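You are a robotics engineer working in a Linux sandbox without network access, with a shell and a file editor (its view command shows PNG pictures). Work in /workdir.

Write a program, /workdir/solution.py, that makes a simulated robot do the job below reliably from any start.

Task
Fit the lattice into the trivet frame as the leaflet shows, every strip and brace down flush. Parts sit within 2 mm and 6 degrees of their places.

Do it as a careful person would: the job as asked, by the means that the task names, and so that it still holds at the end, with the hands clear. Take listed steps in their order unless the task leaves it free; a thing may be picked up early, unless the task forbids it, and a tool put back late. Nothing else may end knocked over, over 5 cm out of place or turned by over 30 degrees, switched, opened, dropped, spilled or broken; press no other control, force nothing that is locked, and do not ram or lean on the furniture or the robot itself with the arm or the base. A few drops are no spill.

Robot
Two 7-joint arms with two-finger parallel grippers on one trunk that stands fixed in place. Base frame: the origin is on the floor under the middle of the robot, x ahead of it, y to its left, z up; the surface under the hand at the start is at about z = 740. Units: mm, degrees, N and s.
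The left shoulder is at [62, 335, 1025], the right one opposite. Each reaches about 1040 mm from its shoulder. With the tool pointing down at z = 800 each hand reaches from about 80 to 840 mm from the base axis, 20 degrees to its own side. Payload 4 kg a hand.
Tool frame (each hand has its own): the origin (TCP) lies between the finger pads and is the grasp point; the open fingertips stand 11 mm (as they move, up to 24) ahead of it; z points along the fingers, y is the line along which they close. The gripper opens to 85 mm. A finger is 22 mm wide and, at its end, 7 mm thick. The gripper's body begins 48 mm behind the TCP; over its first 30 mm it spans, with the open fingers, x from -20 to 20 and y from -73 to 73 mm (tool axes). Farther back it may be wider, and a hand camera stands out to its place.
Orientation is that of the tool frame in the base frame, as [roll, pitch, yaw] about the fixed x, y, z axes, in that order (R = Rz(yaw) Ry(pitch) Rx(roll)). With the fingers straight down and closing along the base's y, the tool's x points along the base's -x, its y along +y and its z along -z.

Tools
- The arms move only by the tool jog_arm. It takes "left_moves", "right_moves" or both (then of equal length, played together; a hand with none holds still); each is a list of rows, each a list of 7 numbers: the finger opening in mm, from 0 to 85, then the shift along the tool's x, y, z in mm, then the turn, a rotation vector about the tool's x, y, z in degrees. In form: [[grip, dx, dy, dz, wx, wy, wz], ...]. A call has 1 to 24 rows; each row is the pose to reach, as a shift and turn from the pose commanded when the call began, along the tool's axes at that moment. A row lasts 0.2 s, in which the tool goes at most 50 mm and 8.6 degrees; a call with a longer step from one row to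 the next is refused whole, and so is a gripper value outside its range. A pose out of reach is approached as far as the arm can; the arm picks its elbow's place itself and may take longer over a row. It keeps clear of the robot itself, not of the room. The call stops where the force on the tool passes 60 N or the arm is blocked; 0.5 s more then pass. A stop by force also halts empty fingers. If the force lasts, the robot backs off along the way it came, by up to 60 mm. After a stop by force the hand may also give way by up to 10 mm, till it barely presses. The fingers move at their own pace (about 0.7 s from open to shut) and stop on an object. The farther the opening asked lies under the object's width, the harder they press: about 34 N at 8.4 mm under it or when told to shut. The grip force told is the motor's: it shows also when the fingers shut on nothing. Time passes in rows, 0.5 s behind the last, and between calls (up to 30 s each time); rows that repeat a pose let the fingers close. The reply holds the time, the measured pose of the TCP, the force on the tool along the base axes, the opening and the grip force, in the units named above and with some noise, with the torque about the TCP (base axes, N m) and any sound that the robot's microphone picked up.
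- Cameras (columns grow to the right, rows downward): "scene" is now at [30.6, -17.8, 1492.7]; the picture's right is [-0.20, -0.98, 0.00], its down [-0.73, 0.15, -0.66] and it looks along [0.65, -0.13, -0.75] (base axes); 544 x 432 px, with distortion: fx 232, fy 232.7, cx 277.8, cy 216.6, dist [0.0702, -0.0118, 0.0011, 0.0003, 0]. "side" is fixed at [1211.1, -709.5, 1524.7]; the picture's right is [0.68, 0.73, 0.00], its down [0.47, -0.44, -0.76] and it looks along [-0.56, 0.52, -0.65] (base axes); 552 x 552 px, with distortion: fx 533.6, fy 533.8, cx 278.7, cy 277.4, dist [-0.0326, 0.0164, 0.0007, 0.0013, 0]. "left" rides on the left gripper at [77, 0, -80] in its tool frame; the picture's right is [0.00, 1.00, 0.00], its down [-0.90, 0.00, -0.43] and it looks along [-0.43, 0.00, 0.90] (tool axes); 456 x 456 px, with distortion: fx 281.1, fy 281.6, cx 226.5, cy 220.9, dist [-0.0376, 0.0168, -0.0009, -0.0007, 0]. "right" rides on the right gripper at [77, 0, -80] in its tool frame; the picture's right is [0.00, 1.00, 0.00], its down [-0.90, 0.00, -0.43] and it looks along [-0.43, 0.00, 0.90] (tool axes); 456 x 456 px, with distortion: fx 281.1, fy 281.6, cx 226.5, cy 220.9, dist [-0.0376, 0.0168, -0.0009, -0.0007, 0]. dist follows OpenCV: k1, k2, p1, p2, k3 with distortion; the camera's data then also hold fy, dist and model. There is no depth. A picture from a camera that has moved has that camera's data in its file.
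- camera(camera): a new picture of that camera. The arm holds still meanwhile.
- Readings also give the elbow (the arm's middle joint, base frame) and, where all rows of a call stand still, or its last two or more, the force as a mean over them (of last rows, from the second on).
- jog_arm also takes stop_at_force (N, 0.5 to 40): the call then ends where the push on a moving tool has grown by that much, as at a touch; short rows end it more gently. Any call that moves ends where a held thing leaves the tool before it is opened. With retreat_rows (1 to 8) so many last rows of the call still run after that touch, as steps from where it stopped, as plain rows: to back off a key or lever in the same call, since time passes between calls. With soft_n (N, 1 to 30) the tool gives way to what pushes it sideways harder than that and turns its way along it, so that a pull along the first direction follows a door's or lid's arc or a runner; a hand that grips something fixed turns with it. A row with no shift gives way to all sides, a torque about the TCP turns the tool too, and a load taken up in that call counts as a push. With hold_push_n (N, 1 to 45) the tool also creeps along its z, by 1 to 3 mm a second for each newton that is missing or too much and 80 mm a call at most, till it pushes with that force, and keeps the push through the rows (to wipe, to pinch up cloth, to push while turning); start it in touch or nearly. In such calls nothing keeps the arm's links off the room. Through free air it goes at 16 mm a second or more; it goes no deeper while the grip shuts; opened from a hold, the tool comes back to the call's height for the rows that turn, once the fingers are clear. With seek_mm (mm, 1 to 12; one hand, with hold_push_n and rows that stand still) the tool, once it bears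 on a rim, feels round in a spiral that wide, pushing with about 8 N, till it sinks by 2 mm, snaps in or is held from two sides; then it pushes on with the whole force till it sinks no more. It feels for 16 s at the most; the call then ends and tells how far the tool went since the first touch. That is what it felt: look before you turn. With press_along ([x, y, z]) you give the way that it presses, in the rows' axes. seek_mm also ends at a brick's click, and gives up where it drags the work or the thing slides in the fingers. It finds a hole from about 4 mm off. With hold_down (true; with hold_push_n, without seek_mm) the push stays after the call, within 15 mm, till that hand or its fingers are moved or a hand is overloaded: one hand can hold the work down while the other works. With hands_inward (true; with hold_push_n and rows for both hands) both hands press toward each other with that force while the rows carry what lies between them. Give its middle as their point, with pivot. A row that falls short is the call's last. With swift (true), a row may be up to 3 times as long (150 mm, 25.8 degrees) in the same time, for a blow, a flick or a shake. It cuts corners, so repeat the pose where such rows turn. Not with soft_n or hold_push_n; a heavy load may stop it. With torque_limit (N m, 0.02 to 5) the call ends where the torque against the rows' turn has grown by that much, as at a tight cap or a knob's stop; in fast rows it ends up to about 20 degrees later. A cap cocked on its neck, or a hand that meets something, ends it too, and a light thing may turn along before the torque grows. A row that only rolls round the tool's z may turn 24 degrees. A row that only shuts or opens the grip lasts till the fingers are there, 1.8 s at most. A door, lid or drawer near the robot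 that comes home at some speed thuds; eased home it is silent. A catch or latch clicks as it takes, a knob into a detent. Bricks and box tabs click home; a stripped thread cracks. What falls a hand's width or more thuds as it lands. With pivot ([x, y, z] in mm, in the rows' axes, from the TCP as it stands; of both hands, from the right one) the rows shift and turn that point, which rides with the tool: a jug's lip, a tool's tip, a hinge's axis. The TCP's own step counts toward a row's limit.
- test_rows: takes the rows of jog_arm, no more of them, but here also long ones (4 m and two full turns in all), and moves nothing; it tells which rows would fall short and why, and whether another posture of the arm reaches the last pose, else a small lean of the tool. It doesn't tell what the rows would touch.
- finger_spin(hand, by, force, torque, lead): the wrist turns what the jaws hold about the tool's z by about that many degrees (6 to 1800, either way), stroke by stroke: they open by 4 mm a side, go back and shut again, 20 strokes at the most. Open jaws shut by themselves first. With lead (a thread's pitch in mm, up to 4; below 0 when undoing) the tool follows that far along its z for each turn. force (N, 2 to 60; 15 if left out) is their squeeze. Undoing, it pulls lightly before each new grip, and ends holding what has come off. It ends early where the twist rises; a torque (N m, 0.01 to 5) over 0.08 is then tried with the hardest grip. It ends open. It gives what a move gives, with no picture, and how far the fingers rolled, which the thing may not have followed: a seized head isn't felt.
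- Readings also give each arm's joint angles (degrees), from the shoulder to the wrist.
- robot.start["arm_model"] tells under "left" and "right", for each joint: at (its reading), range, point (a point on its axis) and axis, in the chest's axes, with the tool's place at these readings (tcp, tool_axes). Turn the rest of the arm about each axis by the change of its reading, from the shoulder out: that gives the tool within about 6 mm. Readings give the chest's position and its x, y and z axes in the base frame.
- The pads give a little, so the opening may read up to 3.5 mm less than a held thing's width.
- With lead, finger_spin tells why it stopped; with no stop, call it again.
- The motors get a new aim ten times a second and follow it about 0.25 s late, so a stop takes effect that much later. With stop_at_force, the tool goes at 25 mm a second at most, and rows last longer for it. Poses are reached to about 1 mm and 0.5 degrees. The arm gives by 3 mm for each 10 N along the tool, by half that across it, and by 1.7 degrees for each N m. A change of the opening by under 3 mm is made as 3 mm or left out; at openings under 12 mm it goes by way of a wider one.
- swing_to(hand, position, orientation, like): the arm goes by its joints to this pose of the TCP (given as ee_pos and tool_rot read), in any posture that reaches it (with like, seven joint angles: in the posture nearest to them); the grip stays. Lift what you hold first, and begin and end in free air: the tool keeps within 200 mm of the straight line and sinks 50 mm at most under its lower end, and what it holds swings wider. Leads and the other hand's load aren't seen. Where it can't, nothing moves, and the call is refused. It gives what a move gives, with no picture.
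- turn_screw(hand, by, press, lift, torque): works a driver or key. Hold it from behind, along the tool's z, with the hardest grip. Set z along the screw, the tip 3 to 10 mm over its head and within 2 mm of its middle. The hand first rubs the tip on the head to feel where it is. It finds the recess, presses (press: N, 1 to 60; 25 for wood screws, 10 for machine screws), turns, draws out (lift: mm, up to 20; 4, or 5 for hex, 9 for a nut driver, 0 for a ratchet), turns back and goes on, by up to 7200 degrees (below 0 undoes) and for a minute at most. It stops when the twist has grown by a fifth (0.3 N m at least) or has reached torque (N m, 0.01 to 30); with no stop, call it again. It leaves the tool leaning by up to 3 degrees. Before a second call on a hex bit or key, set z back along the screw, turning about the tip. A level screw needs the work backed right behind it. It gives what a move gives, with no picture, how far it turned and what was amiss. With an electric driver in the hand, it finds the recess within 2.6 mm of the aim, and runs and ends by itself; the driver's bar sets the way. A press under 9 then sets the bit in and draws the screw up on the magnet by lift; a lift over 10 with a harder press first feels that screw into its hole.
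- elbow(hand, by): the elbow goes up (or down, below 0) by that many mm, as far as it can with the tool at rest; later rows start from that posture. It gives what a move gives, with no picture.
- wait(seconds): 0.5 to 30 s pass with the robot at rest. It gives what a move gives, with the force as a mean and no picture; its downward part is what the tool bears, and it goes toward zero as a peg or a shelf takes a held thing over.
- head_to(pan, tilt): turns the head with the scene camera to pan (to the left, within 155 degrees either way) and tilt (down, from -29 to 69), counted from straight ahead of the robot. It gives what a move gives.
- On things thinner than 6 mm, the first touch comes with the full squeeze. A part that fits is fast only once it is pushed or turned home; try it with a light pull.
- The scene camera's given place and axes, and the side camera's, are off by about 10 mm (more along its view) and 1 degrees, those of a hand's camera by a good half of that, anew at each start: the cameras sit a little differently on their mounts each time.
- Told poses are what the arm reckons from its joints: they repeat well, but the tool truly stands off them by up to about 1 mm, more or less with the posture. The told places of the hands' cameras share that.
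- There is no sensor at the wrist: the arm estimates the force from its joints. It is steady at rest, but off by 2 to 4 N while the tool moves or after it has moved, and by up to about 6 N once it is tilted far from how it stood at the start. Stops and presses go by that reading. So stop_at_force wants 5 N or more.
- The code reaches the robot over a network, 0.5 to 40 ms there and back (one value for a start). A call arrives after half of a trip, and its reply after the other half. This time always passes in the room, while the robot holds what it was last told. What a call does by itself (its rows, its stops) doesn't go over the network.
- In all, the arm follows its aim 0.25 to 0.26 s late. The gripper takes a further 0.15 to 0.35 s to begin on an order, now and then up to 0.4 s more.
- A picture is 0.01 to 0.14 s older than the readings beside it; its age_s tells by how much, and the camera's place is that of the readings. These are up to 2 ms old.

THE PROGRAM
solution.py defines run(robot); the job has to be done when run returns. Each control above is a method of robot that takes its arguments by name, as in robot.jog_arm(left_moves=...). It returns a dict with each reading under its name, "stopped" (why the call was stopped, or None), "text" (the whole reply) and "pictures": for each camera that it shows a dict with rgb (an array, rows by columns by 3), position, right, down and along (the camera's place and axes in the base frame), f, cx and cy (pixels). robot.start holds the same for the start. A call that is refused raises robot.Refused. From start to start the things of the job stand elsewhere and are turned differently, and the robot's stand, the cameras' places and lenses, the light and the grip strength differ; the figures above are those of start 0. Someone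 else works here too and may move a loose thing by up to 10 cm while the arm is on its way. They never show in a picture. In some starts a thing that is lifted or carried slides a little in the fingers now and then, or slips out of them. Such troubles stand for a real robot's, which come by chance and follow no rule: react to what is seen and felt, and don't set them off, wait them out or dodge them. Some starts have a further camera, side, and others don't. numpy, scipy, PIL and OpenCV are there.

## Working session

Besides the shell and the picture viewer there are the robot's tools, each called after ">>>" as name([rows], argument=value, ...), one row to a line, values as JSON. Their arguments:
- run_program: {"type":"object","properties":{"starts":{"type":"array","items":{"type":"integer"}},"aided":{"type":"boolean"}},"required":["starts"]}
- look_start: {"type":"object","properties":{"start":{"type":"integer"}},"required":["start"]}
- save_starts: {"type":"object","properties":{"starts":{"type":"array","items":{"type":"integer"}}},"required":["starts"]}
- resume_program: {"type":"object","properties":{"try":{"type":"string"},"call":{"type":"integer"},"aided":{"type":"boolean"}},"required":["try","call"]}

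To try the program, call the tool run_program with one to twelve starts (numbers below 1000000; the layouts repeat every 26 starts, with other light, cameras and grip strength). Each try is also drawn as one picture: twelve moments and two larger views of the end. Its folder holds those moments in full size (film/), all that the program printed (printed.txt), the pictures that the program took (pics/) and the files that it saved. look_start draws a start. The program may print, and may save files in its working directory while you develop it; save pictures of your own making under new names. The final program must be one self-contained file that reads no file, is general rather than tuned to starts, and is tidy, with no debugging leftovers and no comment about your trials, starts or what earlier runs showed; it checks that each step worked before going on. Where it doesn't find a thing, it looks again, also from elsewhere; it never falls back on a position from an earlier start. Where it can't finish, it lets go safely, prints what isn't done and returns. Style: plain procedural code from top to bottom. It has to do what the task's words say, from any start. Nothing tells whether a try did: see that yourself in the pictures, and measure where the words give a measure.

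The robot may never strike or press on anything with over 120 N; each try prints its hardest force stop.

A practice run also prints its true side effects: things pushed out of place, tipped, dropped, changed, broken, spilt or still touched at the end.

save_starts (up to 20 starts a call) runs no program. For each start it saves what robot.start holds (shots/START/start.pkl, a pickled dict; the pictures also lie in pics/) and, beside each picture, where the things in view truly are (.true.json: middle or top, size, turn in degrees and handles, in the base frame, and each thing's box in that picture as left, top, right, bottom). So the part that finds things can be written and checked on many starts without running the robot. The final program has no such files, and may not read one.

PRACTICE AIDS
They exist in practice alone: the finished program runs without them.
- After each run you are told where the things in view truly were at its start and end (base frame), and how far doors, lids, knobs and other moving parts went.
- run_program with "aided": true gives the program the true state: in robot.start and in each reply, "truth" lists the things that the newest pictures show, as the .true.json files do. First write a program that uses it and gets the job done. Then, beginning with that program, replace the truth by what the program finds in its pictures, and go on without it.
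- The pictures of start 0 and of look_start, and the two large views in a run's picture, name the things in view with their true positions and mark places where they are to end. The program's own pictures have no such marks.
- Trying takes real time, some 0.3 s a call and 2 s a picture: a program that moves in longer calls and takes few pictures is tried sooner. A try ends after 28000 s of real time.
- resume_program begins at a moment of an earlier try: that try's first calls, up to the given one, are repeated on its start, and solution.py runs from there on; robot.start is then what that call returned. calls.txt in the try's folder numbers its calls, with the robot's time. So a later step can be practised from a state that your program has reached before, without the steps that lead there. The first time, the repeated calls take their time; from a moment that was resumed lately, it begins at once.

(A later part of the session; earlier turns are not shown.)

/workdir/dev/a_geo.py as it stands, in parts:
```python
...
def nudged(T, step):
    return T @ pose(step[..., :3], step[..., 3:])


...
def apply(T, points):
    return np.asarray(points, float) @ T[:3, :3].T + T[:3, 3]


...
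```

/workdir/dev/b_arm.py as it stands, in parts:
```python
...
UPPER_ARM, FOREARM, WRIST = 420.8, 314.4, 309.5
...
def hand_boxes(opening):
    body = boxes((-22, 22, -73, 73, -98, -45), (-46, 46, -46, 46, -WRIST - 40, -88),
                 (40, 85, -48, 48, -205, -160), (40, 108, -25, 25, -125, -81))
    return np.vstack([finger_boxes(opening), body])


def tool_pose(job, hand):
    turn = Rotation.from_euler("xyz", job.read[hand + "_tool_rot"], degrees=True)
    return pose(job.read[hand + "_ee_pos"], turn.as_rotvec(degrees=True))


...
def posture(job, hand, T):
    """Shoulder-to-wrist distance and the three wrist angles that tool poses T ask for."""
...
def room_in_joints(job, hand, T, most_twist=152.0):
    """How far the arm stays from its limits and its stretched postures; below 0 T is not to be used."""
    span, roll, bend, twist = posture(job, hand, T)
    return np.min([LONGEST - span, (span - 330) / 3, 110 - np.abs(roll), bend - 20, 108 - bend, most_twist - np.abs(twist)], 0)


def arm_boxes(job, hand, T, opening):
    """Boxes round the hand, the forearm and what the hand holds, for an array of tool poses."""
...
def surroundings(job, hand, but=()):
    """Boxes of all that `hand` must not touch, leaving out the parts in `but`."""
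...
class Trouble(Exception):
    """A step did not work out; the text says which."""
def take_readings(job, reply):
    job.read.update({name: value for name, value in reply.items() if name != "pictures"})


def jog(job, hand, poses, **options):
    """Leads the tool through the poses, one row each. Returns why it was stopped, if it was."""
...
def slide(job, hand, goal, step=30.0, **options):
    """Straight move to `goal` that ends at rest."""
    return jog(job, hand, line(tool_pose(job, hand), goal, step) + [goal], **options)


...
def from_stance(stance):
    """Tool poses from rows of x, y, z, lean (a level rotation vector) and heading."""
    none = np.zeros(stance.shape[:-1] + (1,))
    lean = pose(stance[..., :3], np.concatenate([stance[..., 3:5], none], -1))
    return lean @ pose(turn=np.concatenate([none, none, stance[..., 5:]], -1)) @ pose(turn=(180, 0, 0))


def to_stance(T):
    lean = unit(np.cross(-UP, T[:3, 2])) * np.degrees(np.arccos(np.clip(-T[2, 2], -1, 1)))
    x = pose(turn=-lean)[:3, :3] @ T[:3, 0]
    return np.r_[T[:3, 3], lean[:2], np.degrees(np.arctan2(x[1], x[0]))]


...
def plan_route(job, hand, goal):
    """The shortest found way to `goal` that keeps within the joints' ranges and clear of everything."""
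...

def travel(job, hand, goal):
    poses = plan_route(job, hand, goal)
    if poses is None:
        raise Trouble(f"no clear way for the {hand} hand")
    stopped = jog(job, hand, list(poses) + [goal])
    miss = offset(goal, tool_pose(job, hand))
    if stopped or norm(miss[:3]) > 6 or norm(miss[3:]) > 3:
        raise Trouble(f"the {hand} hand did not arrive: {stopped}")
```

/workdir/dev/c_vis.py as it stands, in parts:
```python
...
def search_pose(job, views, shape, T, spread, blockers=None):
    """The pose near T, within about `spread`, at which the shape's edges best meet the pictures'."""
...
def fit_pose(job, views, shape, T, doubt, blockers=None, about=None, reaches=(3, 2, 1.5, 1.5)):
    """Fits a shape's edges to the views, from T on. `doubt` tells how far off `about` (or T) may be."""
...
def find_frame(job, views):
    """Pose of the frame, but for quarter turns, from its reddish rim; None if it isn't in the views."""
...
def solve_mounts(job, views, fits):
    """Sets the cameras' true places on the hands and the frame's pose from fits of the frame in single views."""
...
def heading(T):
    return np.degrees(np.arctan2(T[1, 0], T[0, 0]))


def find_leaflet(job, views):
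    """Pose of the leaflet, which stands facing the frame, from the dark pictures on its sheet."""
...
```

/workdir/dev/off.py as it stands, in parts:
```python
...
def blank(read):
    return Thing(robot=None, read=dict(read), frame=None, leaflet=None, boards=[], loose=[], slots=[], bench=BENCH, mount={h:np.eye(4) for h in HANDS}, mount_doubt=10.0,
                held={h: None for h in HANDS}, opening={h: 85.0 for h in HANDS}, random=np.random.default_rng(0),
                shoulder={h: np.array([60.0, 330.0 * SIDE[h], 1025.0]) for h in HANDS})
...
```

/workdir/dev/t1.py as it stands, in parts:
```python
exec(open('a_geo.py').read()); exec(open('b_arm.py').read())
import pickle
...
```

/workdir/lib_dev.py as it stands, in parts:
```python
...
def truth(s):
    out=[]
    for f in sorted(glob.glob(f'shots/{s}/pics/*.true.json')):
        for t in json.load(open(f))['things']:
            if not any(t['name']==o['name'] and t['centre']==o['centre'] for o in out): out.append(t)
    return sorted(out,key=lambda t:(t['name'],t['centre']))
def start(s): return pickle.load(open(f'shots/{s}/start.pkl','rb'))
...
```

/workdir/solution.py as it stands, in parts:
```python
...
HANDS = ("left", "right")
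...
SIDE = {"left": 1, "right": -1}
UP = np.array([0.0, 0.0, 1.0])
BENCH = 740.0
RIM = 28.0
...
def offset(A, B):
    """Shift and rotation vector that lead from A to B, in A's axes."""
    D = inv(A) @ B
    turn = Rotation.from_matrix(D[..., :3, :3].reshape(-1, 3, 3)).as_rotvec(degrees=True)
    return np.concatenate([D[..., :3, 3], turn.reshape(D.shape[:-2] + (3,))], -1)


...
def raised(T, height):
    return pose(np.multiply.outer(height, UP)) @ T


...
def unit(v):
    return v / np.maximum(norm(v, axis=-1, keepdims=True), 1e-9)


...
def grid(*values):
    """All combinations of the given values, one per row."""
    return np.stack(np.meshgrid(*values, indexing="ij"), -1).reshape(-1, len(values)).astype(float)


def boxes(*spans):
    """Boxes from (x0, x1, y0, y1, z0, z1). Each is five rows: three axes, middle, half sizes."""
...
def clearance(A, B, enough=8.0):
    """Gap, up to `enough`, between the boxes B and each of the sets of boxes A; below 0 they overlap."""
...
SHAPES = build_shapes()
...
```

```bash
cd /workdir; cat dev/dbg.py dev/x1.py dev/off.py dev/t3.py lib_dev.py
```

```text
import pickle, time
np.set_printoptions(suppress=True, linewidth=200, precision=2)
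_LOG = open('log.txt', 'w')
_N = [0]
def log(*a):
    print(*a, file=_LOG, flush=True)
def keep(p):
    with open('views.pkl', 'ab') as f:
        pickle.dump(p, f)
    _N[0] += 1
    return _N[0] - 1
def new_job(robot):
    job = Thing(robot=robot, read={}, swivel={}, frame=None, leaflet=None, boards=[], loose=[], slots=[], bench=BENCH,
                held={h: None for h in HANDS}, opening={h: 85.0 for h in HANDS}, random=np.random.default_rng(0),
                shoulder={h: np.array([60.0, 330.0 * SIDE[h], 1025.0]) for h in HANDS})
    take_readings(job, robot.start)
    return job
def snap(job,h,tag=''):
    p=dict(job.robot.camera(camera=h)['pictures'][h]); p['hand']=h; p['tag']=tag; p['state']=dict(job.read); keep(p)
def run(robot):
    job=new_job(robot)
    for h in HANDS:
        T=tool_pose(job,h); slide(job,h,raised(T,max(0,1060-T[2,3])))
    for h in HANDS:
        travel(job,h,from_stance(np.array([560,SIDE[h]*260,1060,0,0,180.])))
    for h in HANDS:
        for y,hd in ((260,180),(230,SIDE[h]*90),(150,0),(260,-SIDE[h]*90)):
            T=from_stance(np.array([600,SIDE[h]*y,1060,0,0,hd]))
            log(h,y,hd,room_in_joints(job,h,T),np.array(posture(job,h,T)))
            travel(job,h,T); snap(job,h,'over'); log(job.read[h+'_joint angles'],job.swivel[h])
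import sys,pickle,time,glob
sys.path.insert(0,'/workdir')
import os; os.chdir('/workdir')
import lib_dev
from lib_dev import sheet
for f in sorted(glob.glob('/workdir/dev/[a-h]_*.py')): exec(compile(open(f).read(),f,'exec'))
np.set_printoptions(suppress=True,linewidth=200,precision=2)
def log(*a): print(*a)
def blank(read):
    return Thing(robot=None, read=dict(read), frame=None, leaflet=None, boards=[], loose=[], slots=[], bench=BENCH, mount={h:np.eye(4) for h in HANDS}, mount_doubt=10.0,
                held={h: None for h in HANDS}, opening={h: 85.0 for h in HANDS}, random=np.random.default_rng(0),
                shoulder={h: np.array([60.0, 330.0 * SIDE[h], 1025.0]) for h in HANDS})
def replay(job,p):
    job.read=dict(p['state']); job.robot=Thing(camera=lambda camera:{'pictures':{camera:p}})
    v=look(job,p['hand']); v.tag=p.get('tag'); return v
def draw(job,view,items,sc=2,crop=None):
    im=cv2.resize(view.picture['rgb'],None,fx=sc,fy=sc,interpolation=cv2.INTER_CUBIC)
    for it in items:
        shape,T=it[:2]; col=it[2] if len(it)>2 else (0,255,255)
        s=seen_edges(job,view,SHAPES[shape] if isinstance(shape,str) else shape,T)
        if len(s.points)==0: continue
        for u in edge_geometry(s,T)[0]: cv2.circle(im,(int((u[0]+.5)*sc),int((u[1]+.5)*sc)),1 if sc>1.5 else 0,col,-1)
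    return im
def drawboxes(job,view,B,im,sc,col=(255,0,255)):
    eye=inv(camera_pose(job,view))
    for b in B:
        for ax in range(3):
            for s1 in (-1,1):
                for s2 in (-1,1):
                    o=b[3]+s1*b[4,(ax+1)%3]*b[(ax+1)%3]+s2*b[4,(ax+2)%3]*b[(ax+2)%3]
                    Q=apply(eye,o+np.linspace(-1,1,8)[:,None]*b[4,ax]*b[ax]); Q=Q[Q[:,2]>15]
                    if len(Q)>1: cv2.polylines(im,[np.clip((pixels(view,Q)+.5)*sc,-5000,5000).astype(np.int32)],False,col,1)
    return im
exec(open('/workdir/dev/off.py').read())
P=lib_dev.views('006_start14'); job=blank(P[0]['state']); V=[replay(job,p) for p in P]
t=time.time(); F=[find_frame(job,[v]) for v in V]; print(time.time()-t)
for f in F: print(f and (f.pose[:3,3],heading(f.pose),f.support,f.count))
vs=[v for v,f in zip(V,F) if f]; fs=[f for f in F if f]
print(solve_mounts(job,vs,fs),offset(np.eye(4),job.mount['left']),offset(np.eye(4),job.mount['right']),job.frame[:3,3],heading(job.frame))
job.mount_doubt=3
t=time.time(); L,s=find_leaflet(job,V); print(time.time()-t,s,L[:3,3],heading(L))
sheet([drawboxes(job,v,np.vstack([placed(L,SHAPES['leaflet']['solid'][:1]),v.fingers]),draw(job,v,[('frame',job.frame)],1),1) for v in V],4,1,'v.png')
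import json,glob,pickle,numpy as np
def truth(s):
    out=[]
    for f in sorted(glob.glob(f'shots/{s}/pics/*.true.json')):
        for t in json.load(open(f))['things']:
            if not any(t['name']==o['name'] and t['centre']==o['centre'] for o in out): out.append(t)
    return sorted(out,key=lambda t:(t['name'],t['centre']))
def start(s): return pickle.load(open(f'shots/{s}/start.pkl','rb'))
import cv2
def proj(p,P):
    P=np.asarray(P,float); d=P-p['position']
    x=d@p['right']/(d@p['along']); y=d@p['down']/(d@p['along'])
    k1,k2,p1,p2,k3=p['dist']; r=x*x+y*y; f=1+k1*r+k2*r*r+k3*r**3
    return np.stack([p['cx']+p['f']*(x*f+2*p1*x*y+p2*(r+2*x*x)),p['cy']+p['fy']*(y*f+p1*(r+2*y*y)+2*p2*x*y)],-1)
def warp(p,o,u,v,w,h,s=1):
    U,V=np.meshgrid(np.arange(int(w*s))/s,np.arange(int(h*s))/s)
    P=np.array(o)+U[...,None]*np.array(u)+V[...,None]*np.array(v)
    m=proj(p,P).astype(np.float32)
    return cv2.remap(p['rgb'],m[...,0],m[...,1],cv2.INTER_CUBIC)
def sheet(ims,n=3,sc=1.0,name='v.png',labels=None):
    out=[]
    for i,im in enumerate(ims):
        im=cv2.resize(np.ascontiguousarray(im),None,fx=sc,fy=sc,interpolation=cv2.INTER_CUBIC)
        if im.ndim==2: im=np.dstack([im]*3)
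        cv2.putText(im,str(labels[i] if labels else i),(5,22),0,.7,(255,0,0),2); out.append(im)
    H=max(o.shape[0] for o in out); W=max(o.shape[1] for o in out)
    out=[np.pad(o,((0,H-o.shape[0]),(0,W-o.shape[1]),(0,0))) for o in out]
    while len(out)%n: out.append(out[0]*0)
    cv2.imwrite(name,np.vstack([np.hstack(out[i:i+n]) for i in range(0,len(out),n)])[...,::-1])
def views(run):
    import os
    out=[]; f=open(glob.glob(f'/workdir/runs/{run}')[-1]+'/views.pkl','rb')
    while True:
        try: out.append(pickle.load(f))
        except EOFError: return out
```

View /workdir/start0/pics/000_scene.png

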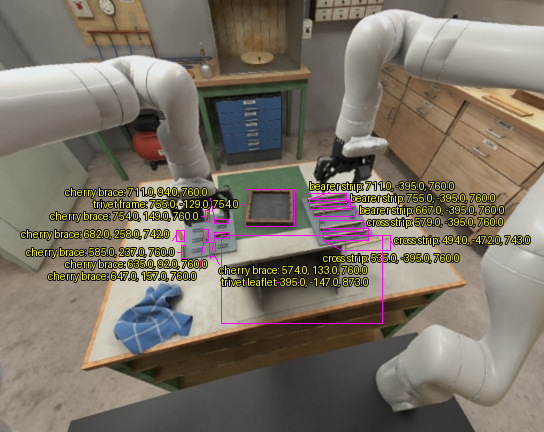

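View /workdir/start0/pics/000_side.png

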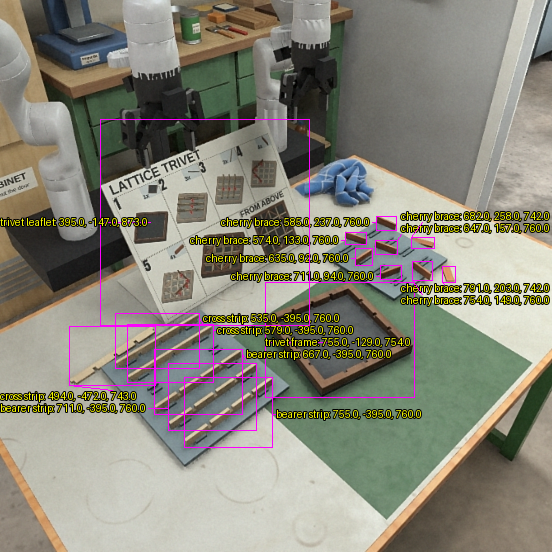

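```bash
cd /workdir; python3 -c "
import lib_dev as L
for s in range(26):
    t=L.truth(s)
    print(s, [(x['name'][:12],x['centre'], {k:v for k,v in x.items() if k not in('name','centre','box','size')}) for x in t if 'board' in x['name'] or 'frame' in x['name']])
print(L.truth(0)[0])
" | cut -c1-330
```

```text
0 [('trivet frame', [755.0, -129.0, 754.0], {'yaw': 167.0, 'tilt': 0, 'foot_top_z': [740.0, 768.0]})]
1 [('brace board', [660.0, 290.0, 748.0], {'yaw': 90.0, 'tilt': 0, 'foot_top_z': [740.0, 756.0]}), ('trivet frame', [780.0, 19.0, 754.0], {'yaw': 7.0, 'tilt': 0, 'foot_top_z': [740.0, 768.0]})]
2 [('trivet frame', [722.0, -92.0, 754.0], {'yaw': 98.0, 'tilt': 0, 'foot_top_z': [740.0, 768.0]})]
3 [('brace board', [660.0, 140.0, 748.0], {'yaw': 90.0, 'tilt': 0, 'foot_top_z': [740.0, 756.0]}), ('trivet frame', [710.0, -118.0, 754.0], {'yaw': -103.0, 'tilt': 0, 'foot_top_z': [740.0, 768.0]})]
4 [('trivet frame', [746.0, -3.0, 754.0], {'yaw': 163.0, 'tilt': 0, 'foot_top_z': [740.0, 768.0]})]
5 [('trivet frame', [687.0, -30.0, 754.0], {'yaw': 76.0, 'tilt': 0, 'foot_top_z': [740.0, 768.0]})]
6 [('trivet frame', [730.0, 37.0, 754.0], {'yaw': -174.0, 'tilt': 0, 'foot_top_z': [740.0, 768.0]})]
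7 [('trivet frame', [666.0, 89.0, 754.0], {'yaw': -173.0, 'tilt': 0, 'foot_top_z': [740.0, 768.0]})]
8 [('trivet frame', [709.0, 32.0, 754.0], {'yaw': -2.0, 'tilt': 0, 'foot_top_z': [740.0, 768.0]})]
9 [('trivet frame', [702.0, 64.0, 754.0], {'yaw': 85.0, 'tilt': 0, 'foot_top_z': [740.0, 768.0]})]
10 [('strip board', [645.0, -295.0, 748.0], {'yaw': 90.0, 'tilt': 0, 'foot_top_z': [740.0, 757.0]}), ('trivet frame', [683.0, -23.0, 754.0], {'yaw': -7.0, 'tilt': 0, 'foot_top_z': [740.0, 768.0]})]
11 [('trivet frame', [793.0, -19.0, 754.0], {'yaw': -155.0, 'tilt': 0, 'foot_top_z': [740.0, 768.0]})]
12 [('trivet frame', [689.0, -53.0, 754.0], {'yaw': -12.0, 'tilt': 0, 'foot_top_z': [740.0, 768.0]})]
13 [('trivet frame', [689.0, 34.0, 754.0], {'yaw': -19.0, 'tilt': 0, 'foot_top_z': [740.0, 768.0]})]
14 [('strip board', [605.0, 295.0, 748.0], {'yaw': -90.0, 'tilt': 0, 'foot_top_z': [740.0, 757.0]}), ('trivet frame', [564.0, 7.0, 754.0], {'yaw': -2.0, 'tilt': 0, 'foot_top_z': [740.0, 768.0]})]
15 [('trivet frame', [730.0, 58.0, 754.0], {'yaw': 11.0, 'tilt': 0, 'foot_top_z': [740.0, 768.0]})]
16 [('brace board', [660.0, 240.0, 748.0], {'yaw': 90.0, 'tilt': 0, 'foot_top_z': [740.0, 756.0]}), ('trivet frame', [761.0, -23.0, 754.0], {'yaw': -60.0, 'tilt': 0, 'foot_top_z': [740.0, 768.0]})]
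17 [('trivet frame', [765.0, -78.0, 754.0], {'yaw': -114.0, 'tilt': 0, 'foot_top_z': [740.0, 768.0]})]
18 [('brace board', [660.0, 290.0, 748.0], {'yaw': 90.0, 'tilt': 0, 'foot_top_z': [740.0, 756.0]}), ('trivet frame', [790.0, 6.0, 754.0], {'yaw': 82.0, 'tilt': 0, 'foot_top_z': [740.0, 768.0]})]
19 [('strip board', [645.0, -395.0, 748.0], {'yaw': 90.0, 'tilt': 0, 'foot_top_z': [740.0, 757.0]}), ('trivet frame', [759.0, -130.0, 754.0], {'yaw': -164.0, 'tilt': 0, 'foot_top_z': [740.0, 768.0]})]
20 [('trivet frame', [797.0, -33.0, 754.0], {'yaw': -78.0, 'tilt': 0, 'foot_top_z': [740.0, 768.0]})]
21 [('trivet frame', [659.0, -64.0, 754.0], {'yaw': 76.0, 'tilt': 0, 'foot_top_z': [740.0, 768.0]})]
22 [('trivet frame', [730.0, -111.0, 754.0], {'yaw': -86.0, 'tilt': 0, 'foot_top_z': [740.0, 768.0]})]
23 [('trivet frame', [765.0, 39.0, 754.0], {'yaw': 166.0, 'tilt': 0, 'foot_top_z': [740.0, 768.0]})]
24 [('trivet frame', [720.0, -19.0, 754.0], {'yaw': -74.0, 'tilt': 0, 'foot_top_z': [740.0, 768.0]})]
25 [('trivet frame', [709.0, -91.0, 754.0], {'yaw': 96.0, 'tilt': 0, 'foot_top_z': [740.0, 768.0]})]
{'name': 'bearer strip', 'centre': [667.0, -395.0, 760.0], 'size': [187.0, 6.0, 18.0], 'yaw': 90.0, 'tilt': 0, 'foot_top_z': [751.0, 769.0], 'box': [-12, 276, -2, 286]}
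```

```bash
cd /workdir; python3 -c "
import lib_dev as L
for s in range(26):
    t=L.truth(s)
    print(s, ' '.join('%s(%d,%d,%d y%d%s)'%(x['name'][:2] if 'cherry' not in x['name'] else 'K',*x['centre'],x['yaw'],(' t%d'%x['tilt'] if x['tilt'] else '')) for x in t if ('strip' in x['name'] or 'cherry' in x['name']) and 'board' not in x['name']))
" | sed 's/be(/B(/g; s/cr(/C(/g'
```

```text
0 B(667,-395,760 y90) B(711,-395,760 y90) B(755,-395,760 y90) K(574,133,760 y-163) K(585,237,760 y-173) K(635,92,760 y90) K(647,157,760 y-167) K(682,258,742 y-158 t90) K(711,94,760 y75) K(754,149,760 y-8) K(791,203,742 y137 t90) C(494,-472,743 y-86 t90) C(535,-395,760 y90) C(579,-395,760 y90)
1 B(667,-245,760 y90) B(711,-245,760 y90) B(755,-245,760 y90) K(542,296,749 y-92) K(585,201,760 y23) K(634,374,760 y-26) K(635,242,760 y90) K(687,308,760 y152) K(693,369,760 y-75) K(756,266,760 y-42) K(776,336,742 y-91 t90) C(493,-320,752 y-51 t96) C(579,-245,760 y90) C(623,-245,760 y90)
2 B(667,-345,760 y90) B(711,-345,760 y90) B(755,-345,760 y90) K(592,172,760 y139) K(616,260,760 y93) K(639,304,749 y3) K(655,189,760 y-117) K(675,80,749 y-4) K(695,264,760 y-57) K(754,284,760 y2) K(783,166,742 y112 t90) C(540,-364,761 y-95) C(579,-345,760 y90) C(623,-345,760 y90)
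3 B(667,-395,760 y90) B(711,-395,760 y90) B(755,-395,760 y90) K(541,230,742 y101 t90) K(544,65,749 y89) K(596,255,756 y-77 t17) K(635,92,760 y90) K(697,121,760 y-48) K(700,275,742 y-33 t90) K(781,248,749 y-81) K(783,99,749 y156 t96) C(536,-420,760 y47) C(623,-395,760 y90) C(685,-284,760 y-180)
4 B(667,-295,760 y90) B(711,-295,760 y90) B(755,-295,760 y90) K(552,131,749 y102) K(606,208,760 y-65) K(611,304,760 y82) K(682,238,760 y101) K(690,321,760 y-35) K(699,144,760 y-174) K(735,192,760 y90) K(778,234,742 y-90 t90) C(535,-295,760 y90) C(599,-360,760 y-93) C(623,-295,760 y90)
5 B(667,-295,760 y90) B(711,-295,760 y90) B(755,-295,760 y90) K(545,354,742 y74 t90) K(570,170,760 y-25) K(627,208,760 y86) K(662,278,760 y73) K(676,205,760 y86) K(678,334,760 y3) K(732,345,760 y97) K(785,305,749 y-129 t180) C(535,-295,760 y90) C(579,-295,760 y90) C(623,-295,760 y90)
6 B(667,-245,760 y90) B(711,-245,760 y90) B(755,-245,760 y90) K(538,359,749 y-155 t96) K(557,385,760 y2) K(604,288,760 y174) K(680,405,742 y166 t90) K(687,308,760 y-16) K(760,376,760 y-77) K(781,257,742 y96 t90) K(785,350,749 y-91) C(535,-245,760 y90) C(579,-245,760 y90) C(623,-245,760 y90)
7 B(634,-232,760 y-81) B(711,-195,760 y90) B(755,-195,760 y90) K(533,326,742 y-90 t90) K(585,271,760 y91) K(625,455,749 y161) K(635,292,760 y90) K(635,388,760 y90) K(729,432,760 y156) K(735,292,760 y90) K(756,343,760 y-3) C(491,-234,743 y84 t90) C(535,-195,760 y90) C(579,-195,760 y90)
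8 B(667,-245,760 y90) B(711,-245,760 y90) B(755,-245,760 y90) K(562,195,760 y18) K(589,382,760 y-100) K(606,318,760 y-134) K(622,266,760 y-130) K(679,405,742 y179 t90) K(717,348,760 y-73) K(735,242,760 y90) K(785,342,749 y67) C(535,-245,760 y90) C(579,-245,760 y90) C(623,-245,760 y90)
9 B(667,-195,760 y90) B(711,-195,760 y90) B(755,-195,760 y90) K(587,359,760 y17) K(614,225,750 y-100 t93) K(635,388,760 y90) K(656,315,760 y-112) K(660,454,749 y-11) K(685,388,760 y90) K(737,434,760 y36) K(780,373,749 y161 t95) C(535,-195,760 y90) C(579,-195,760 y90) C(623,-195,760 y90)
10 B(667,-295,760 y90) B(711,-295,760 y90) B(755,-295,760 y90) K(538,171,742 y87 t90) K(570,334,760 y82) K(608,199,760 y117) K(637,256,760 y9) K(661,196,760 y78) K(729,350,749 y7) K(757,236,760 y165) K(785,276,742 y62 t90) C(535,-295,760 y90) C(579,-295,760 y90) C(623,-295,760 y90)
11 B(667,-295,760 y90) B(711,-295,760 y90) B(755,-295,760 y90) K(571,153,760 y8) K(625,136,759 y97 t24) K(645,339,760 y12) K(679,241,760 y147) K(710,312,760 y-100) K(735,288,760 y90) K(767,358,742 y-1 t90) K(772,245,749 y-81) C(535,-295,760 y90) C(601,-340,760 y-88) C(623,-295,760 y90)
12 B(667,-345,760 y90) B(711,-345,760 y90) B(755,-345,760 y90) K(529,288,742 y-43 t90) K(561,91,760 y3) K(615,303,749 y-23) K(635,142,760 y90) K(654,198,760 y-88) K(687,274,760 y152) K(717,160,760 y107) K(759,252,760 y-46) C(535,-345,760 y90) C(579,-345,760 y90) C(670,-212,749 y5)
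13 B(667,-245,760 y90) B(711,-245,760 y90) B(755,-245,760 y90) K(572,330,760 y95) K(611,367,760 y156) K(618,289,760 y-114) K(692,295,760 y-169) K(721,344,760 y95) K(735,210,760 y-20) K(754,382,749 y-88) K(759,305,749 y-87) C(535,-245,760 y90) C(579,-245,760 y90) C(623,-245,760 y90)
14 B(495,295,760 y-90) B(539,295,760 y-90) B(597,234,760 y-82) K(464,-205,742 y-119 t90) K(466,-318,755 y11 t15) K(514,-268,760 y92) K(547,-220,760 y-100) K(579,-334,760 y3) K(602,-249,760 y161) K(665,-288,760 y-90) K(708,-182,742 y-92 t90) C(671,295,760 y-90) C(715,295,760 y-90) C(735,353,760 y-92)
15 B(667,-195,760 y90) B(711,-195,760 y90) B(755,-195,760 y90) K(539,306,742 y67 t90) K(589,393,760 y88) K(603,325,760 y-53) K(667,359,760 y88) K(687,295,760 y88) K(704,454,742 y-176 t90) K(722,376,760 y128) K(775,324,749 y80) C(535,-195,760 y90) C(579,-195,760 y90) C(623,-195,760 y90)
16 B(667,-295,760 y90) B(711,-295,760 y90) B(755,-295,760 y90) K(567,244,753 y-48 t90) K(585,355,749 y169) K(606,305,760 y-56) K(642,225,760 y1) K(662,355,749 y-4) K(685,192,760 y90) K(750,318,760 y-86) K(779,243,742 y-78 t90) C(534,-202,760 y-89) C(579,-295,760 y90) C(623,-295,760 y90)
17 B(667,-345,760 y90) B(711,-345,760 y90) B(755,-345,760 y90) K(535,283,742 y-64 t90) K(538,223,742 y85 t90) K(607,183,760 y97) K(655,275,760 y36) K(664,188,760 y110) K(724,264,760 y76) K(756,307,749 y58 t98) K(768,145,749 y90) C(491,-295,743 y-96 t90) C(547,-222,759 y-89 t7) C(579,-345,760 y90)
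18 B(667,-245,760 y90) B(711,-245,760 y90) B(755,-245,760 y90) K(588,376,760 y83) K(634,412,742 y32 t90) K(635,242,760 y90) K(636,292,760 y-175) K(685,242,760 y90) K(751,173,749 y-77 t93) K(779,375,742 y108 t90) K(788,267,742 y-53 t90) C(493,-322,743 y-95 t90) C(535,-245,760 y90) C(623,-245,760 y90)
19 B(667,-395,760 y90) B(711,-395,760 y90) B(755,-395,760 y90) K(537,180,742 y-109 t90) K(591,253,742 y-3 t90) K(609,188,760 y76) K(635,188,760 y90) K(680,147,760 y12) K(685,92,760 y90) K(733,221,760 y164) K(748,157,760 y-154) C(534,-349,760 y-91) C(579,-395,760 y90) C(608,-410,760 y-91)
20 B(667,-295,760 y90) B(711,-295,760 y90) B(755,-295,760 y90) K(610,248,760 y89) K(636,284,760 y90) K(650,130,749 y-1) K(668,295,760 y58) K(685,188,760 y90) K(727,322,760 y180) K(746,164,760 y14) K(764,266,760 y108) C(535,-295,760 y90) C(579,-295,760 y90) C(605,-264,757 y-82 t90)
21 B(667,-345,760 y90) B(711,-345,760 y90) B(755,-345,760 y90) K(528,267,742 y108 t90) K(542,136,742 y-76 t90) K(606,182,760 y55) K(638,289,749 y-15) K(655,221,760 y-90) K(708,275,760 y77) K(738,188,760 y-24) K(764,259,760 y162) C(535,-345,760 y90) C(579,-345,760 y90) C(623,-345,760 y90)
22 B(667,-395,760 y90) B(711,-395,760 y90) B(755,-395,760 y90) K(556,177,760 y130) K(588,65,760 y37) K(600,136,760 y-85) K(635,188,760 y90) K(666,134,760 y4) K(688,217,760 y-161) K(720,249,749 y178) K(753,91,760 y-92) C(497,-456,758 y-41 t8) C(623,-395,760 y90) C(661,-272,749 y178)
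23 B(667,-245,760 y90) B(711,-245,760 y90) B(755,-245,760 y90) K(581,229,760 y-16) K(596,320,760 y155) K(684,347,760 y86) K(694,300,760 y179) K(704,185,742 y-4 t90) K(727,380,760 y-35) K(757,321,760 y48) K(776,400,749 y99) C(552,-328,760 y-95) C(579,-245,760 y90) C(623,-245,760 y90)
24 B(660,-271,760 y-74) B(711,-295,760 y90) B(755,-295,760 y90) K(556,235,760 y50) K(612,361,748 y130 t99) K(617,247,760 y-100) K(663,308,760 y88) K(691,161,760 y12) K(707,333,760 y-76) K(735,192,760 y90) K(780,186,742 y80 t90) C(535,-295,760 y90) C(579,-295,760 y90) C(623,-295,760 y90)
25 B(717,-345,760 y90) B(761,-345,760 y90) B(805,-345,760 y90) K(590,211,742 y-101 t90) K(711,69,742 y-160 t90) K(741,176,760 y173) K(741,318,749 y132 t180) K(761,233,760 y-104) K(785,142,760 y90) K(809,255,760 y98) K(828,150,749 y86) C(546,-399,758 y-128 t9) C(629,-345,760 y90) C(673,-345,760 y90)
```

```bash
cd /workdir; python3 - <<'E'
import lib_dev as L, numpy as np
s=L.start(21)
print(s.keys())
p=s['pictures']['right']
print({k:v for k,v in p.items() if k!='rgb'})
print(s['right_ee_pos'],s['right_tool_rot'])
for i in range(26):
    s=L.start(i); print(i,s['left_ee_pos'],s['left_tool_rot'][2],s['left_joint angles'][6],s['right_ee_pos'],s['right_tool_rot'][2],s['right_joint angles'][6],list(s['pictures']).count('side'))
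E
cat runs/005_start0/calls.txt | head -12 | cut -c1-250; ls runs/005_start0
```

```text
dict_keys(['stopped', 'text', 'clock', 'left_ee_pos', 'left_tool_rot', 'left_contact_force', 'left_wrist_torque', 'left_grip_width', 'left_finger_force', 'left_joint angles', 'left_elbow', 'right_ee_pos', 'right_tool_rot', 'right_contact_force', 'right_wrist_torque', 'right_grip_width', 'right_finger_force', 'right_joint angles', 'right_elbow', 'chest position', 'chest axes', 'head pan, tilt', 'pictures', 'arm_model'])
{'position': array([ 403.7, -252.8, 1117.6]), 'right': array([-5.0e-04,  1.0e+00,  1.4e-03]), 'down': array([ 9.022e-01, -1.000e-04,  4.314e-01]), 'along': array([ 0.4314,  0.0014, -0.9022]), 'f': 281.1, 'cx': 226.5, 'cy': 220.9, 'fy': 281.6, 'dist': array([-0.0376,  0.0168, -0.0009, -0.0007,  0.    ]), 'model': 'radial', 'age_s': 0.032}
[481.3, -252.1, 1037.4] [-180.0, 0.0, -180.0]
0 [452.6, 81.0, 1054.4] 179.9 140.6 [468.1, -276.3, 1090.6] -180.0 144.8 1
1 [546.7, 306.6, 982.8] -180.0 144.7 [420.0, -186.6, 1076.6] 180.0 145.6 1
2 [529.9, 118.0, 1025.7] 179.9 142.3 [491.9, -231.0, 988.8] -180.0 140.7 1
3 [517.5, 165.5, 991.8] 180.0 141.4 [475.3, -263.5, 1060.5] 180.0 139.8 1
4 [313.7, 568.9, 1056.7] -180.0 -135.8 [434.9, -148.4, 1091.5] -180.0 142.9 1
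5 [487.5, 240.1, 1055.7] 180.0 152.1 [471.7, -269.8, 1068.2] -180.0 141.0 1
6 [507.5, 194.3, 1007.4] 180.0 141.3 [497.4, -218.5, 1050.9] -180.0 143.7 1
7 [473.5, 267.8, 1010.6] -179.9 142.4 [453.9, -78.5, 1076.9] -180.0 142.7 1
8 [468.9, 275.2, 1044.7] -180.0 131.6 [527.0, -133.0, 1010.9] -179.9 140.8 1
9 [519.5, 314.7, 987.7] -179.9 145.1 [430.6, -161.9, 1068.3] -180.0 143.0 1
10 [509.4, 191.2, 1033.6] -180.0 148.6 [530.6, -315.7, 986.6] -180.0 152.3 1
11 [485.3, 244.4, 1037.0] 180.0 161.7 [484.3, -246.7, 1038.9] -180.0 139.6 1
12 [443.4, 120.7, 1077.4] 179.9 142.2 [474.3, -265.7, 1083.3] -180.0 143.6 1
13 [493.2, 228.1, 1049.6] 179.9 138.3 [505.2, -200.7, 1006.0] 180.0 141.1 1
14 [515.4, 171.9, 998.4] -180.0 139.5 [496.0, -222.6, 1055.7] 179.9 141.2 1
15 [412.5, 202.8, 1091.1] 179.9 141.8 [506.6, -196.9, 1047.2] -180.0 144.8 1
16 [497.8, 217.6, 989.7] 180.0 148.7 [480.9, -254.0, 1026.0] 179.9 140.3 1
17 [328.3, 553.2, 1064.4] 179.9 -137.9 [485.9, -243.1, 1013.3] 179.9 144.1 1
18 [536.4, 260.7, 997.7] 179.9 152.0 [415.7, -197.3, 1085.5] 180.0 137.6 1
19 [521.9, 151.2, 1030.1] 180.0 148.6 [536.8, -385.5, 1020.7] -180.0 -151.3 1
20 [493.2, 228.9, 1055.9] 180.0 139.1 [426.6, -171.6, 1064.2] -180.0 143.9 1
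21 [502.6, 206.8, 1004.1] -180.0 148.3 [481.3, -252.1, 1037.4] -180.0 140.1 1
22 [448.5, 100.7, 1065.0] 180.0 141.9 [501.3, -379.1, 1080.6] -180.0 -150.4 1
23 [505.7, 197.9, 993.8] 180.0 145.7 [493.9, -226.4, 1044.2] -180.0 139.6 1
24 [513.4, 177.2, 993.6] 180.0 142.4 [412.8, -202.5, 1083.6] -180.0 138.4 1
25 [431.6, 622.8, 991.0] 180.0 -136.6 [453.0, -300.6, 1053.7] 180.0 138.8 1
1 1.6 s jog_arm
2 4.5 s jog_arm
3 7.2 s jog_arm
4 9.3 s jog_arm
5 9.3 s camera
6 10.8 s jog_arm
7 10.8 s camera
8 13.4 s wait
9 13.4 s camera
10 14.1 s jog_arm
11 14.1 s camera
12 14.9 s jog_arm
calls.txt
film
film.png
log.pkl
pics
printed.txt
solution.py
```

```bash
cd /workdir/dev; python3 - <<'E'
s=open('b_arm.py').read()
s=s.replace('''    body = boxes((-22, 22, -73, 73, -98, -45), (-46, 46, -46, 46, -WRIST - 40, -88),''','''    wide = opening / 2 + 33
    body = boxes((-22, 22, -wide, wide, -98, -48), (-46, 46, -46, 46, -WRIST - 40, -88),''')
open('b_arm.py','w').write(s)
E
cat > d_scan.py <<'E'


# ---------------------------------------------------------------- getting to know the bench

EYE = np.array([77.0, 0.0, -80.0])
AIM = unit(np.array([-0.23, 0.0, 1.0]))


def effort(job, hand, T):
    """A rough measure, in mm, of the way from where the hand is to each of the poses T."""
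    here = tool_pose(job, hand)
    twist = posture(job, hand, T)[3] - SIDE[hand] * job.read[hand + "_joint angles"][6]
    return norm(T[..., :3, 3] - here[:3, 3], axis=-1) + 200 * norm(T[..., :3, 2] - here[:3, 2], axis=-1) + 2 * np.abs(twist)


def look_at(job, hand, target, distance, direction=-UP, facing=None):
    """Takes a picture of `target` from about that distance and direction; None if the hand can't get there."""
    leans = np.arange(-48, 49, 8)
    stances = grid([0], [0], [0], leans, leans, np.arange(-180, 180, 15))
    stances = stances[norm(stances[:, 3:5], axis=1) < 50]
    T = from_stance(stances)
    T[:, :3, 3] = target - T[:, :3, :3] @ (EYE + distance * AIM)
    cost = 900 * norm(T[:, :3, :3] @ AIM - unit(direction), axis=1) + 0.3 * effort(job, hand, T)
    if facing is not None:
        cost += 3 * np.abs((stances[:, 5] - facing + 180) % 360 - 180)
    order = np.argsort(cost)
    T = T[order[room_in_joints(job, hand, T[order]) > 2]][:400]
    T = T[clearance(arm_boxes(job, hand, T, job.opening[hand]), surroundings(job, hand), 20.0) > 15]
    for goal in T[:30:6]:
        poses = plan_route(job, hand, goal)
        if poses is not None:
            follow(job, hand, poses)
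            return look(job, hand)
    return None


def overview(job):
    """Pictures all round from high above the bench."""
    for hand in HANDS:
        here = tool_pose(job, hand)
        slide(job, hand, raised(here, max(0.0, 1060 - here[2, 3])))
    views = []
    for hand in sorted(HANDS, key=lambda hand: SIDE[hand] * job.read[hand + "_ee_pos"][1]):
        way = SIDE[hand] * np.sign(job.read[hand + "_joint angles"][6])
        for x, y, facing in ((580, 260, 170), (600, 230, 90), (600, 150, 0), (600, 290, -90)):
            travel(job, hand, from_stance(np.array([x, SIDE[hand] * y, 1060, 0, 0, way * facing])))
            views.append(look(job, hand))
    return views


def calibrate(job, views):
    """Finds the frame, and by it how the cameras truly sit on the hands."""
    fits = [find_frame(job, [view]) for view in views]
    found = [(view, fit) for view, fit in zip(views, fits) if fit]
    solve_mounts(job, *zip(*found))
    job.mount_doubt = 3.0
    refine_mounts(job, views)


def refine_mounts(job, views):
    for spread in (2.0, 1.0):
        fits = []
        for view in views:
            T = search_pose(job, [view], SHAPES["frame"], job.frame, spread * np.array([1, 1, 1, 0.2, 0.2, 0.3]))
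            fits.append(fit_pose(job, [view], SHAPES["frame"], T, (9, 9, 9, 2, 2, 4)))
        found = [(view, fit) for view, fit in zip(views, fits) if fit.support > 0.7 and fit.count > 150]
        misses = solve_mounts(job, *zip(*found))
        log('mount', [round(f.support, 2) for f in fits], misses, offset(np.eye(4), job.mount['left']), offset(np.eye(4), job.mount['right']), job.frame[:3, 3], heading(job.frame))
E
python3 - <<'E'
s=open('b_arm.py').read()
old=s[s.index('def travel(job, hand, goal):'):]
new='''def follow(job, hand, poses):
    stopped = jog(job, hand, list(poses) + [poses[-1]])
    miss = offset(poses[-1], tool_pose(job, hand))
    if stopped or norm(miss[:3]) > 6 or norm(miss[3:]) > 3:
        raise Trouble(f"the {hand} hand did not arrive: {stopped}")


def travel(job, hand, goal):
    poses = plan_route(job, hand, goal)
    if poses is None:
        raise Trouble(f"no clear way for the {hand} hand")
    follow(job, hand, poses)
'''
s=s.replace(old,new)
open('b_arm.py','w').write(s)
E
cat > dbg.py <<'E'


import pickle, time
np.set_printoptions(suppress=True, linewidth=220, precision=2)
_LOG = open('log.txt', 'w')
_N = [0]
def log(*a):
    print(*a, file=_LOG, flush=True)
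def keep(p):
    with open('views.pkl', 'ab') as f:
        pickle.dump(p, f)
    _N[0] += 1
    return _N[0] - 1
_look = look
def look(job, hand):
    v = _look(job, hand)
    p = dict(v.picture); p['hand'] = hand; p['tag'] = getattr(job, 'tag', ''); p['state'] = {k: x for k, x in job.read.items() if k not in ('arm_model', 'text')}
    v.n = keep(p)
    return v
def save_job(job, name='job.pkl'):
    pickle.dump({k: v for k, v in vars(job).items() if k != 'robot'}, open(name, 'wb'))
def brief(job, h):
    r = job.read
    return f"t={r['clock']} p={r[h+'_ee_pos']} r={r[h+'_tool_rot']} F={r[h+'_contact_force']} M={r[h+'_wrist_torque']} w={r[h+'_grip_width']} ff={r[h+'_finger_force']}"
E
cat > x2.py <<'E'


def new_job(robot):
    job = Thing(robot=robot, read={}, frame=None, leaflet=None, boards=[], loose=[], slots=[], bench=BENCH,
                mount={h: np.eye(4) for h in HANDS}, mount_doubt=10.0,
                held={h: None for h in HANDS}, opening={h: 85.0 for h in HANDS}, random=np.random.default_rng(0),
                shoulder={h: np.array([60.0, 330.0 * SIDE[h], 1025.0]) for h in HANDS})
    take_readings(job, robot.start)
    return job
def park(job,h):
    travel(job,h,from_stance(np.array([560,SIDE[h]*420,1000,0,0,SIDE[h]*60.])))
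def run(robot):
    job=new_job(robot); job.tag='over'
    views=overview(job)
    calibrate(job,views)
    job.leaflet,s=find_leaflet(job,views); log('leaflet',s,job.leaflet[:3,3],heading(job.leaflet))
    job.tag='cal'
    for h in HANDS: park(job,h)
    for h in HANDS:
        c=job.frame[:3,3]+UP*RIM
        for facing,d in ((SIDE[h]*90,(0.2,-SIDE[h]*0.6,-1)),(0,(0,0,-1)),(-SIDE[h]*90,(0.1,0,-1)),(180,(0.6,-SIDE[h]*0.2,-1))):
            v=look_at(job,h,c,230,np.array(d),facing)
            log(h,facing,v and to_stance(v.tool),job.read[h+'_joint angles'])
            if v: views.append(v)
        park(job,h)
    refine_mounts(job,views)
    job.tag='survey'
    for h in HANDS:
        for x,y in ((560,150),(580,330),(740,330),(740,150)):
            v=look_at(job,h,np.array([x,SIDE[h]*y+job.frame[1,3]+SIDE[h]*80,750]),260,-UP,0)
            log(h,x,y,v and to_stance(v.tool))
        park(job,h)
    save_job(job)
E
cat > mk.sh <<'E'
#!/bin/bash
cd /workdir/dev; cat [a-h]_*.py dbg.py "$@" > ../solution.py; python3 -m py_compile ../solution.py
E
chmod +x mk.sh; ./mk.sh x2.py
```

```text
(no output)
```

>>> run_program(starts=[21])

```text
start 21: the program crashed; ended at 2 s after 2 calls; force stops 0; side effects: none; picture: runs/007_start21/film.png
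truly, at the start (base frame, mm): trivet frame middle [659.0, -64.0, 754.0], turned 76.0 degrees; bearer strip middle [755.0, -345.0, 760.0], turned 90.0 degrees; cross strip middle [623.0, -345.0, 760.0], turned 90.0 degrees; bearer strip middle [711.0, -345.0, 760.0], turned 90.0 degrees; cross strip middle [579.0, -345.0, 760.0], turned 90.0 degrees; bearer strip middle [667.0, -345.0, 760.0], turned 90.0 degrees; cross strip middle [535.0, -345.0, 760.0], turned 90.0 degrees; cherry brace middle [708.0, 275.0, 760.0], turned 77.0 degrees; cherry brace middle [738.0, 188.0, 760.0], turned -24.0 degrees; cherry brace middle [655.0, 221.0, 760.0], turned -90.0 degrees; cherry brace middle [528.0, 267.0, 742.0], turned 108.0 degrees; cherry brace middle [764.0, 259.0, 760.0], turned 162.0 degrees; cherry brace middle [638.0, 289.0, 749.0], turned -15.0 degrees; cherry brace middle [606.0, 182.0, 760.0], turned 55.0 degrees; cherry brace middle [542.0, 136.0, 742.0], turned -76.0 degrees; trivet leaflet middle [388.0, -69.0, 873.0], turned 91.0 degrees
truly, at the end (base frame, mm): trivet frame middle [659.0, -64.0, 754.0], turned 76.0 degrees; bearer strip middle [755.0, -345.0, 760.0], turned 90.0 degrees; cross strip middle [623.0, -345.0, 760.0], turned 90.0 degrees; bearer strip middle [711.0, -345.0, 760.0], turned 90.0 degrees; cross strip middle [579.0, -345.0, 760.0], turned 90.0 degrees; bearer strip middle [667.0, -345.0, 760.0], turned 90.0 degrees; cross strip middle [535.0, -345.0, 760.0], turned 90.0 degrees; cherry brace middle [708.0, 275.0, 760.0], turned 77.0 degrees; cherry brace middle [738.0, 188.0, 760.0], turned -24.0 degrees; cherry brace middle [655.0, 221.0, 760.0], turned -90.0 degrees; cherry brace middle [528.0, 267.0, 742.0], turned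 108.0 degrees; cherry brace middle [764.0, 259.0, 760.0], turned 162.0 degrees; cherry brace middle [638.0, 289.0, 749.0], turned -15.0 degrees; cherry brace middle [606.0, 182.0, 760.0], turned 55.0 degrees; cherry brace middle [542.0, 136.0, 742.0], turned -76.0 degrees; trivet leaflet middle [388.0, -69.0, 873.0], turned 91.0 degrees
Traceback (most recent call last):
  File "solution.py", line 862, in run
    views=overview(job)
  File "solution.py", line 802, in overview
    travel(job, hand, from_stance(np.array([x, SIDE[hand] * y, 1060, 0, 0, way * facing])))
    ~~~~~~^^^^^^^^^^^^^^^^^^^^^^^^^^^^^^^^^^^^^^^^^^^^^^^^^^^^^^^^^^^^^^^^^^^^^^^^^^^^^^^^^
  File "solution.py", line 448, in travel
    raise Trouble(f"no clear way for the {hand} hand")
<run_path>.Trouble: no clear way for the left hand
```

```bash
cd /workdir; cat > dev/t4.py <<'E'
exec(open('/workdir/dev/off.py').read())
for s in (21,4,19,14):
  job=blank(lib_dev.start(s))
  for h in HANDS:
    T=tool_pose(job,h)
    print(s,h,np.array(posture(job,h,T)),job.read[h+'_joint angles'])
for h in HANDS:
    for hd in (170,90,0,-90,-170):
        T=from_stance(np.array([580,SIDE[h]*260,1060,0,0,hd])); print(h,hd,np.array(posture(job,h,T)))
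E
python3 dev/t4.py
```

```text
21 left [542.11  17.6   73.7  148.4 ] [-10.4, 27.7, -40.3, 85.1, 18.3, 73.8, 148.3]
21 right [ 535.89  -16.27   77.47 -153.57] [-32.0, 33.0, -71.1, 86.0, 31.3, 83.1, 140.1]
4 left [ 487.7    14.47   77.93 -154.1 ] [-38.9, 5.8, 5.2, 98.4, -0.5, 75.8, -135.8]
4 right [ 561.16  -14.74   86.1  -139.42] [-2.6, 18.5, -40.2, 80.4, 11.9, 85.4, 142.9]
19 left [586.77  17.01  80.63 144.94] [5.0, 29.0, -27.0, 74.2, 12.9, 79.8, 148.6]
19 right [ 568.38  -17.18   77.8  -171.88] [25.6, 30.8, 54.2, 81.0, -24.9, 80.6, -151.3]
14 left [558.94  17.82  74.51 145.51] [-9.6, 33.9, -49.2, 80.9, 25.7, 76.8, 139.5]
14 right [ 562.94  -16.04   81.55 -151.25] [-23.3, 31.7, -63.6, 79.6, 28.2, 85.6, 141.2]
left 170 [627.68  16.62  88.15 170.49]
left 90 [ 627.68   16.62   88.15 -109.51]
left 0 [627.68  16.62  88.15 -19.51]
left -90 [627.68  16.62  88.15  70.49]
left -170 [627.68  16.62  88.15 150.49]
right 170 [ 627.68  -16.62   88.15 -150.49]
right 90 [627.68 -16.62  88.15 -70.49]
right 0 [627.68 -16.62  88.15  19.51]
right -90 [627.68 -16.62  88.15 109.51]
right -170 [ 627.68  -16.62   88.15 -170.49]
```

```bash
cd /workdir/dev; python3 - <<'E'
s=open('d_scan.py').read()
s=s.replace('''        for x, y, facing in ((580, 260, 170), (600, 230, 90), (600, 150, 0), (600, 290, -90)):
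            travel(job, hand, from_stance(np.array([x, SIDE[hand] * y, 1060, 0, 0, way * facing])))
''','''        for x, y, twist in ((560, 230, 135), (600, 200, 45), (600, 170, -45), (580, 290, -135)):
            travel(job, hand, from_stance(np.array([x, SIDE[hand] * y, 1060, 0, 0, -SIDE[hand] * 20 - way * twist])))
''')
open('d_scan.py','w').write(s)
E
cat > mock.py <<'E'
class Mock:
    class Refused(Exception): pass
    def __init__(s,start):
        s.start=start; s.read={k:v for k,v in start.items() if k!='pictures'}; s.job=blank(start)
        s.T={h:tool_pose(s.job,h) for h in HANDS}; s.calls=0; s.rows=0
        s.tw={h:SIDE[h]*start[h+'_joint angles'][6] for h in HANDS}
    def jog_arm(s,left_moves=None,right_moves=None,**kw):
        s.calls+=1
        for h,rows in (('left',left_moves),('right',right_moves)):
            if not rows: continue
            rows=np.array(rows); s.rows+=len(rows); P=nudged(s.T[h],rows[:,1:])
            d=offset(np.concatenate([s.T[h][None],P[:-1]]),P)
            assert len(rows)<=24 and norm(d[:,:3],axis=1).max()<=50 and norm(d[:,3:],axis=1).max()<=8.6
            s.tw[h]=np.unwrap(np.r_[s.tw[h],posture(s.job,h,P)[3]],period=360)[-1]
            s.T[h]=P[-1]; s.read[h+'_ee_pos']=P[-1][:3,3].tolist(); s.read[h+'_tool_rot']=Rotation.from_matrix(P[-1][:3,:3]).as_euler('xyz',degrees=True).tolist()
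            s.read[h+'_joint angles']=[0]*6+[SIDE[h]*s.tw[h]]; s.read[h+'_grip_width']=rows[-1,0]
        return dict(s.read,stopped=None)
    def camera(s,camera):
        p=dict(s.start['pictures'][camera]); T=s.T[camera]
        p.update(position=apply(T,[77,0,-80]),right=T[:3,1],down=T[:3,:3]@unit(np.array([-.9,0,-.43])),along=T[:3,:3]@unit(np.array([-.43,0,.9])))
        return {'pictures':{camera:p}}
E
cat > t4.py <<'E'
exec(open('/workdir/dev/off.py').read()); exec(open('/workdir/dev/mock.py').read())
for s in range(26):
    job=blank(lib_dev.start(s)); job.robot=Mock(lib_dev.start(s)); t=time.time()
    try: overview(job); print(s,job.robot.calls,job.robot.rows,job.robot.tw,round(time.time()-t,1))
    except Trouble as e: print(s,e)
E
cd ..; python3 dev/t4.py 2>&1 | cut -c1-150 | sed 's/np.float64//g' | tail -30; dev/mk.sh x2.py
```

```text
0 10 100 {'left': (-131.38166841189258), 'right': (131.38166841189258)} 0.2
1 10 101 {'left': (-131.38166841189258), 'right': (131.38166841189258)} 0.1
2 10 101 {'left': (-131.38166841189258), 'right': (131.38166841189258)} 0.1
3 10 100 {'left': (-131.38166841189258), 'right': (131.38166841189255)} 0.1
4 10 109 {'left': (138.61833158810734), 'right': (131.38166841189258)} 0.1
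5 10 98 {'left': (-131.38166841189258), 'right': (131.3816684118926)} 0.1
6 10 99 {'left': (-131.3816684118926), 'right': (131.38166841189258)} 0.1
7 10 101 {'left': (-131.3816684118926), 'right': (131.38166841189258)} 0.1
8 10 99 {'left': (-131.38166841189258), 'right': (131.38166841189258)} 0.1
9 10 101 {'left': (-131.38166841189258), 'right': (131.38166841189258)} 0.1
10 10 100 {'left': (-131.38166841189258), 'right': (131.3816684118926)} 0.1
11 10 98 {'left': (-131.38166841189258), 'right': (131.38166841189258)} 0.1
12 10 100 {'left': (-131.38166841189258), 'right': (131.38166841189255)} 0.2
13 10 99 {'left': (-131.38166841189258), 'right': (131.38166841189258)} 0.1
14 10 100 {'left': (-131.38166841189258), 'right': (131.38166841189258)} 0.1
15 10 99 {'left': (-131.38166841189258), 'right': (131.38166841189258)} 0.1
16 10 101 {'left': (-131.38166841189258), 'right': (131.38166841189258)} 0.1
17 10 108 {'left': (138.61833158810737), 'right': (131.38166841189258)} 0.1
18 10 101 {'left': (-131.38166841189258), 'right': (131.38166841189258)} 0.1
19 10 106 {'left': (-131.3816684118926), 'right': (-138.6183315881075)} 0.2
20 10 99 {'left': (-131.38166841189258), 'right': (131.38166841189258)} 0.1
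21 10 99 {'left': (-131.38166841189258), 'right': (131.38166841189258)} 0.2
22 10 107 {'left': (-131.38166841189258), 'right': (-138.61833158810754)} 0.2
23 10 100 {'left': (-131.3816684118926), 'right': (131.38166841189258)} 0.1
24 10 101 {'left': (-131.38166841189258), 'right': (131.38166841189258)} 0.2
25 10 110 {'left': (138.61833158810737), 'right': (131.38166841189255)} 0.1
```

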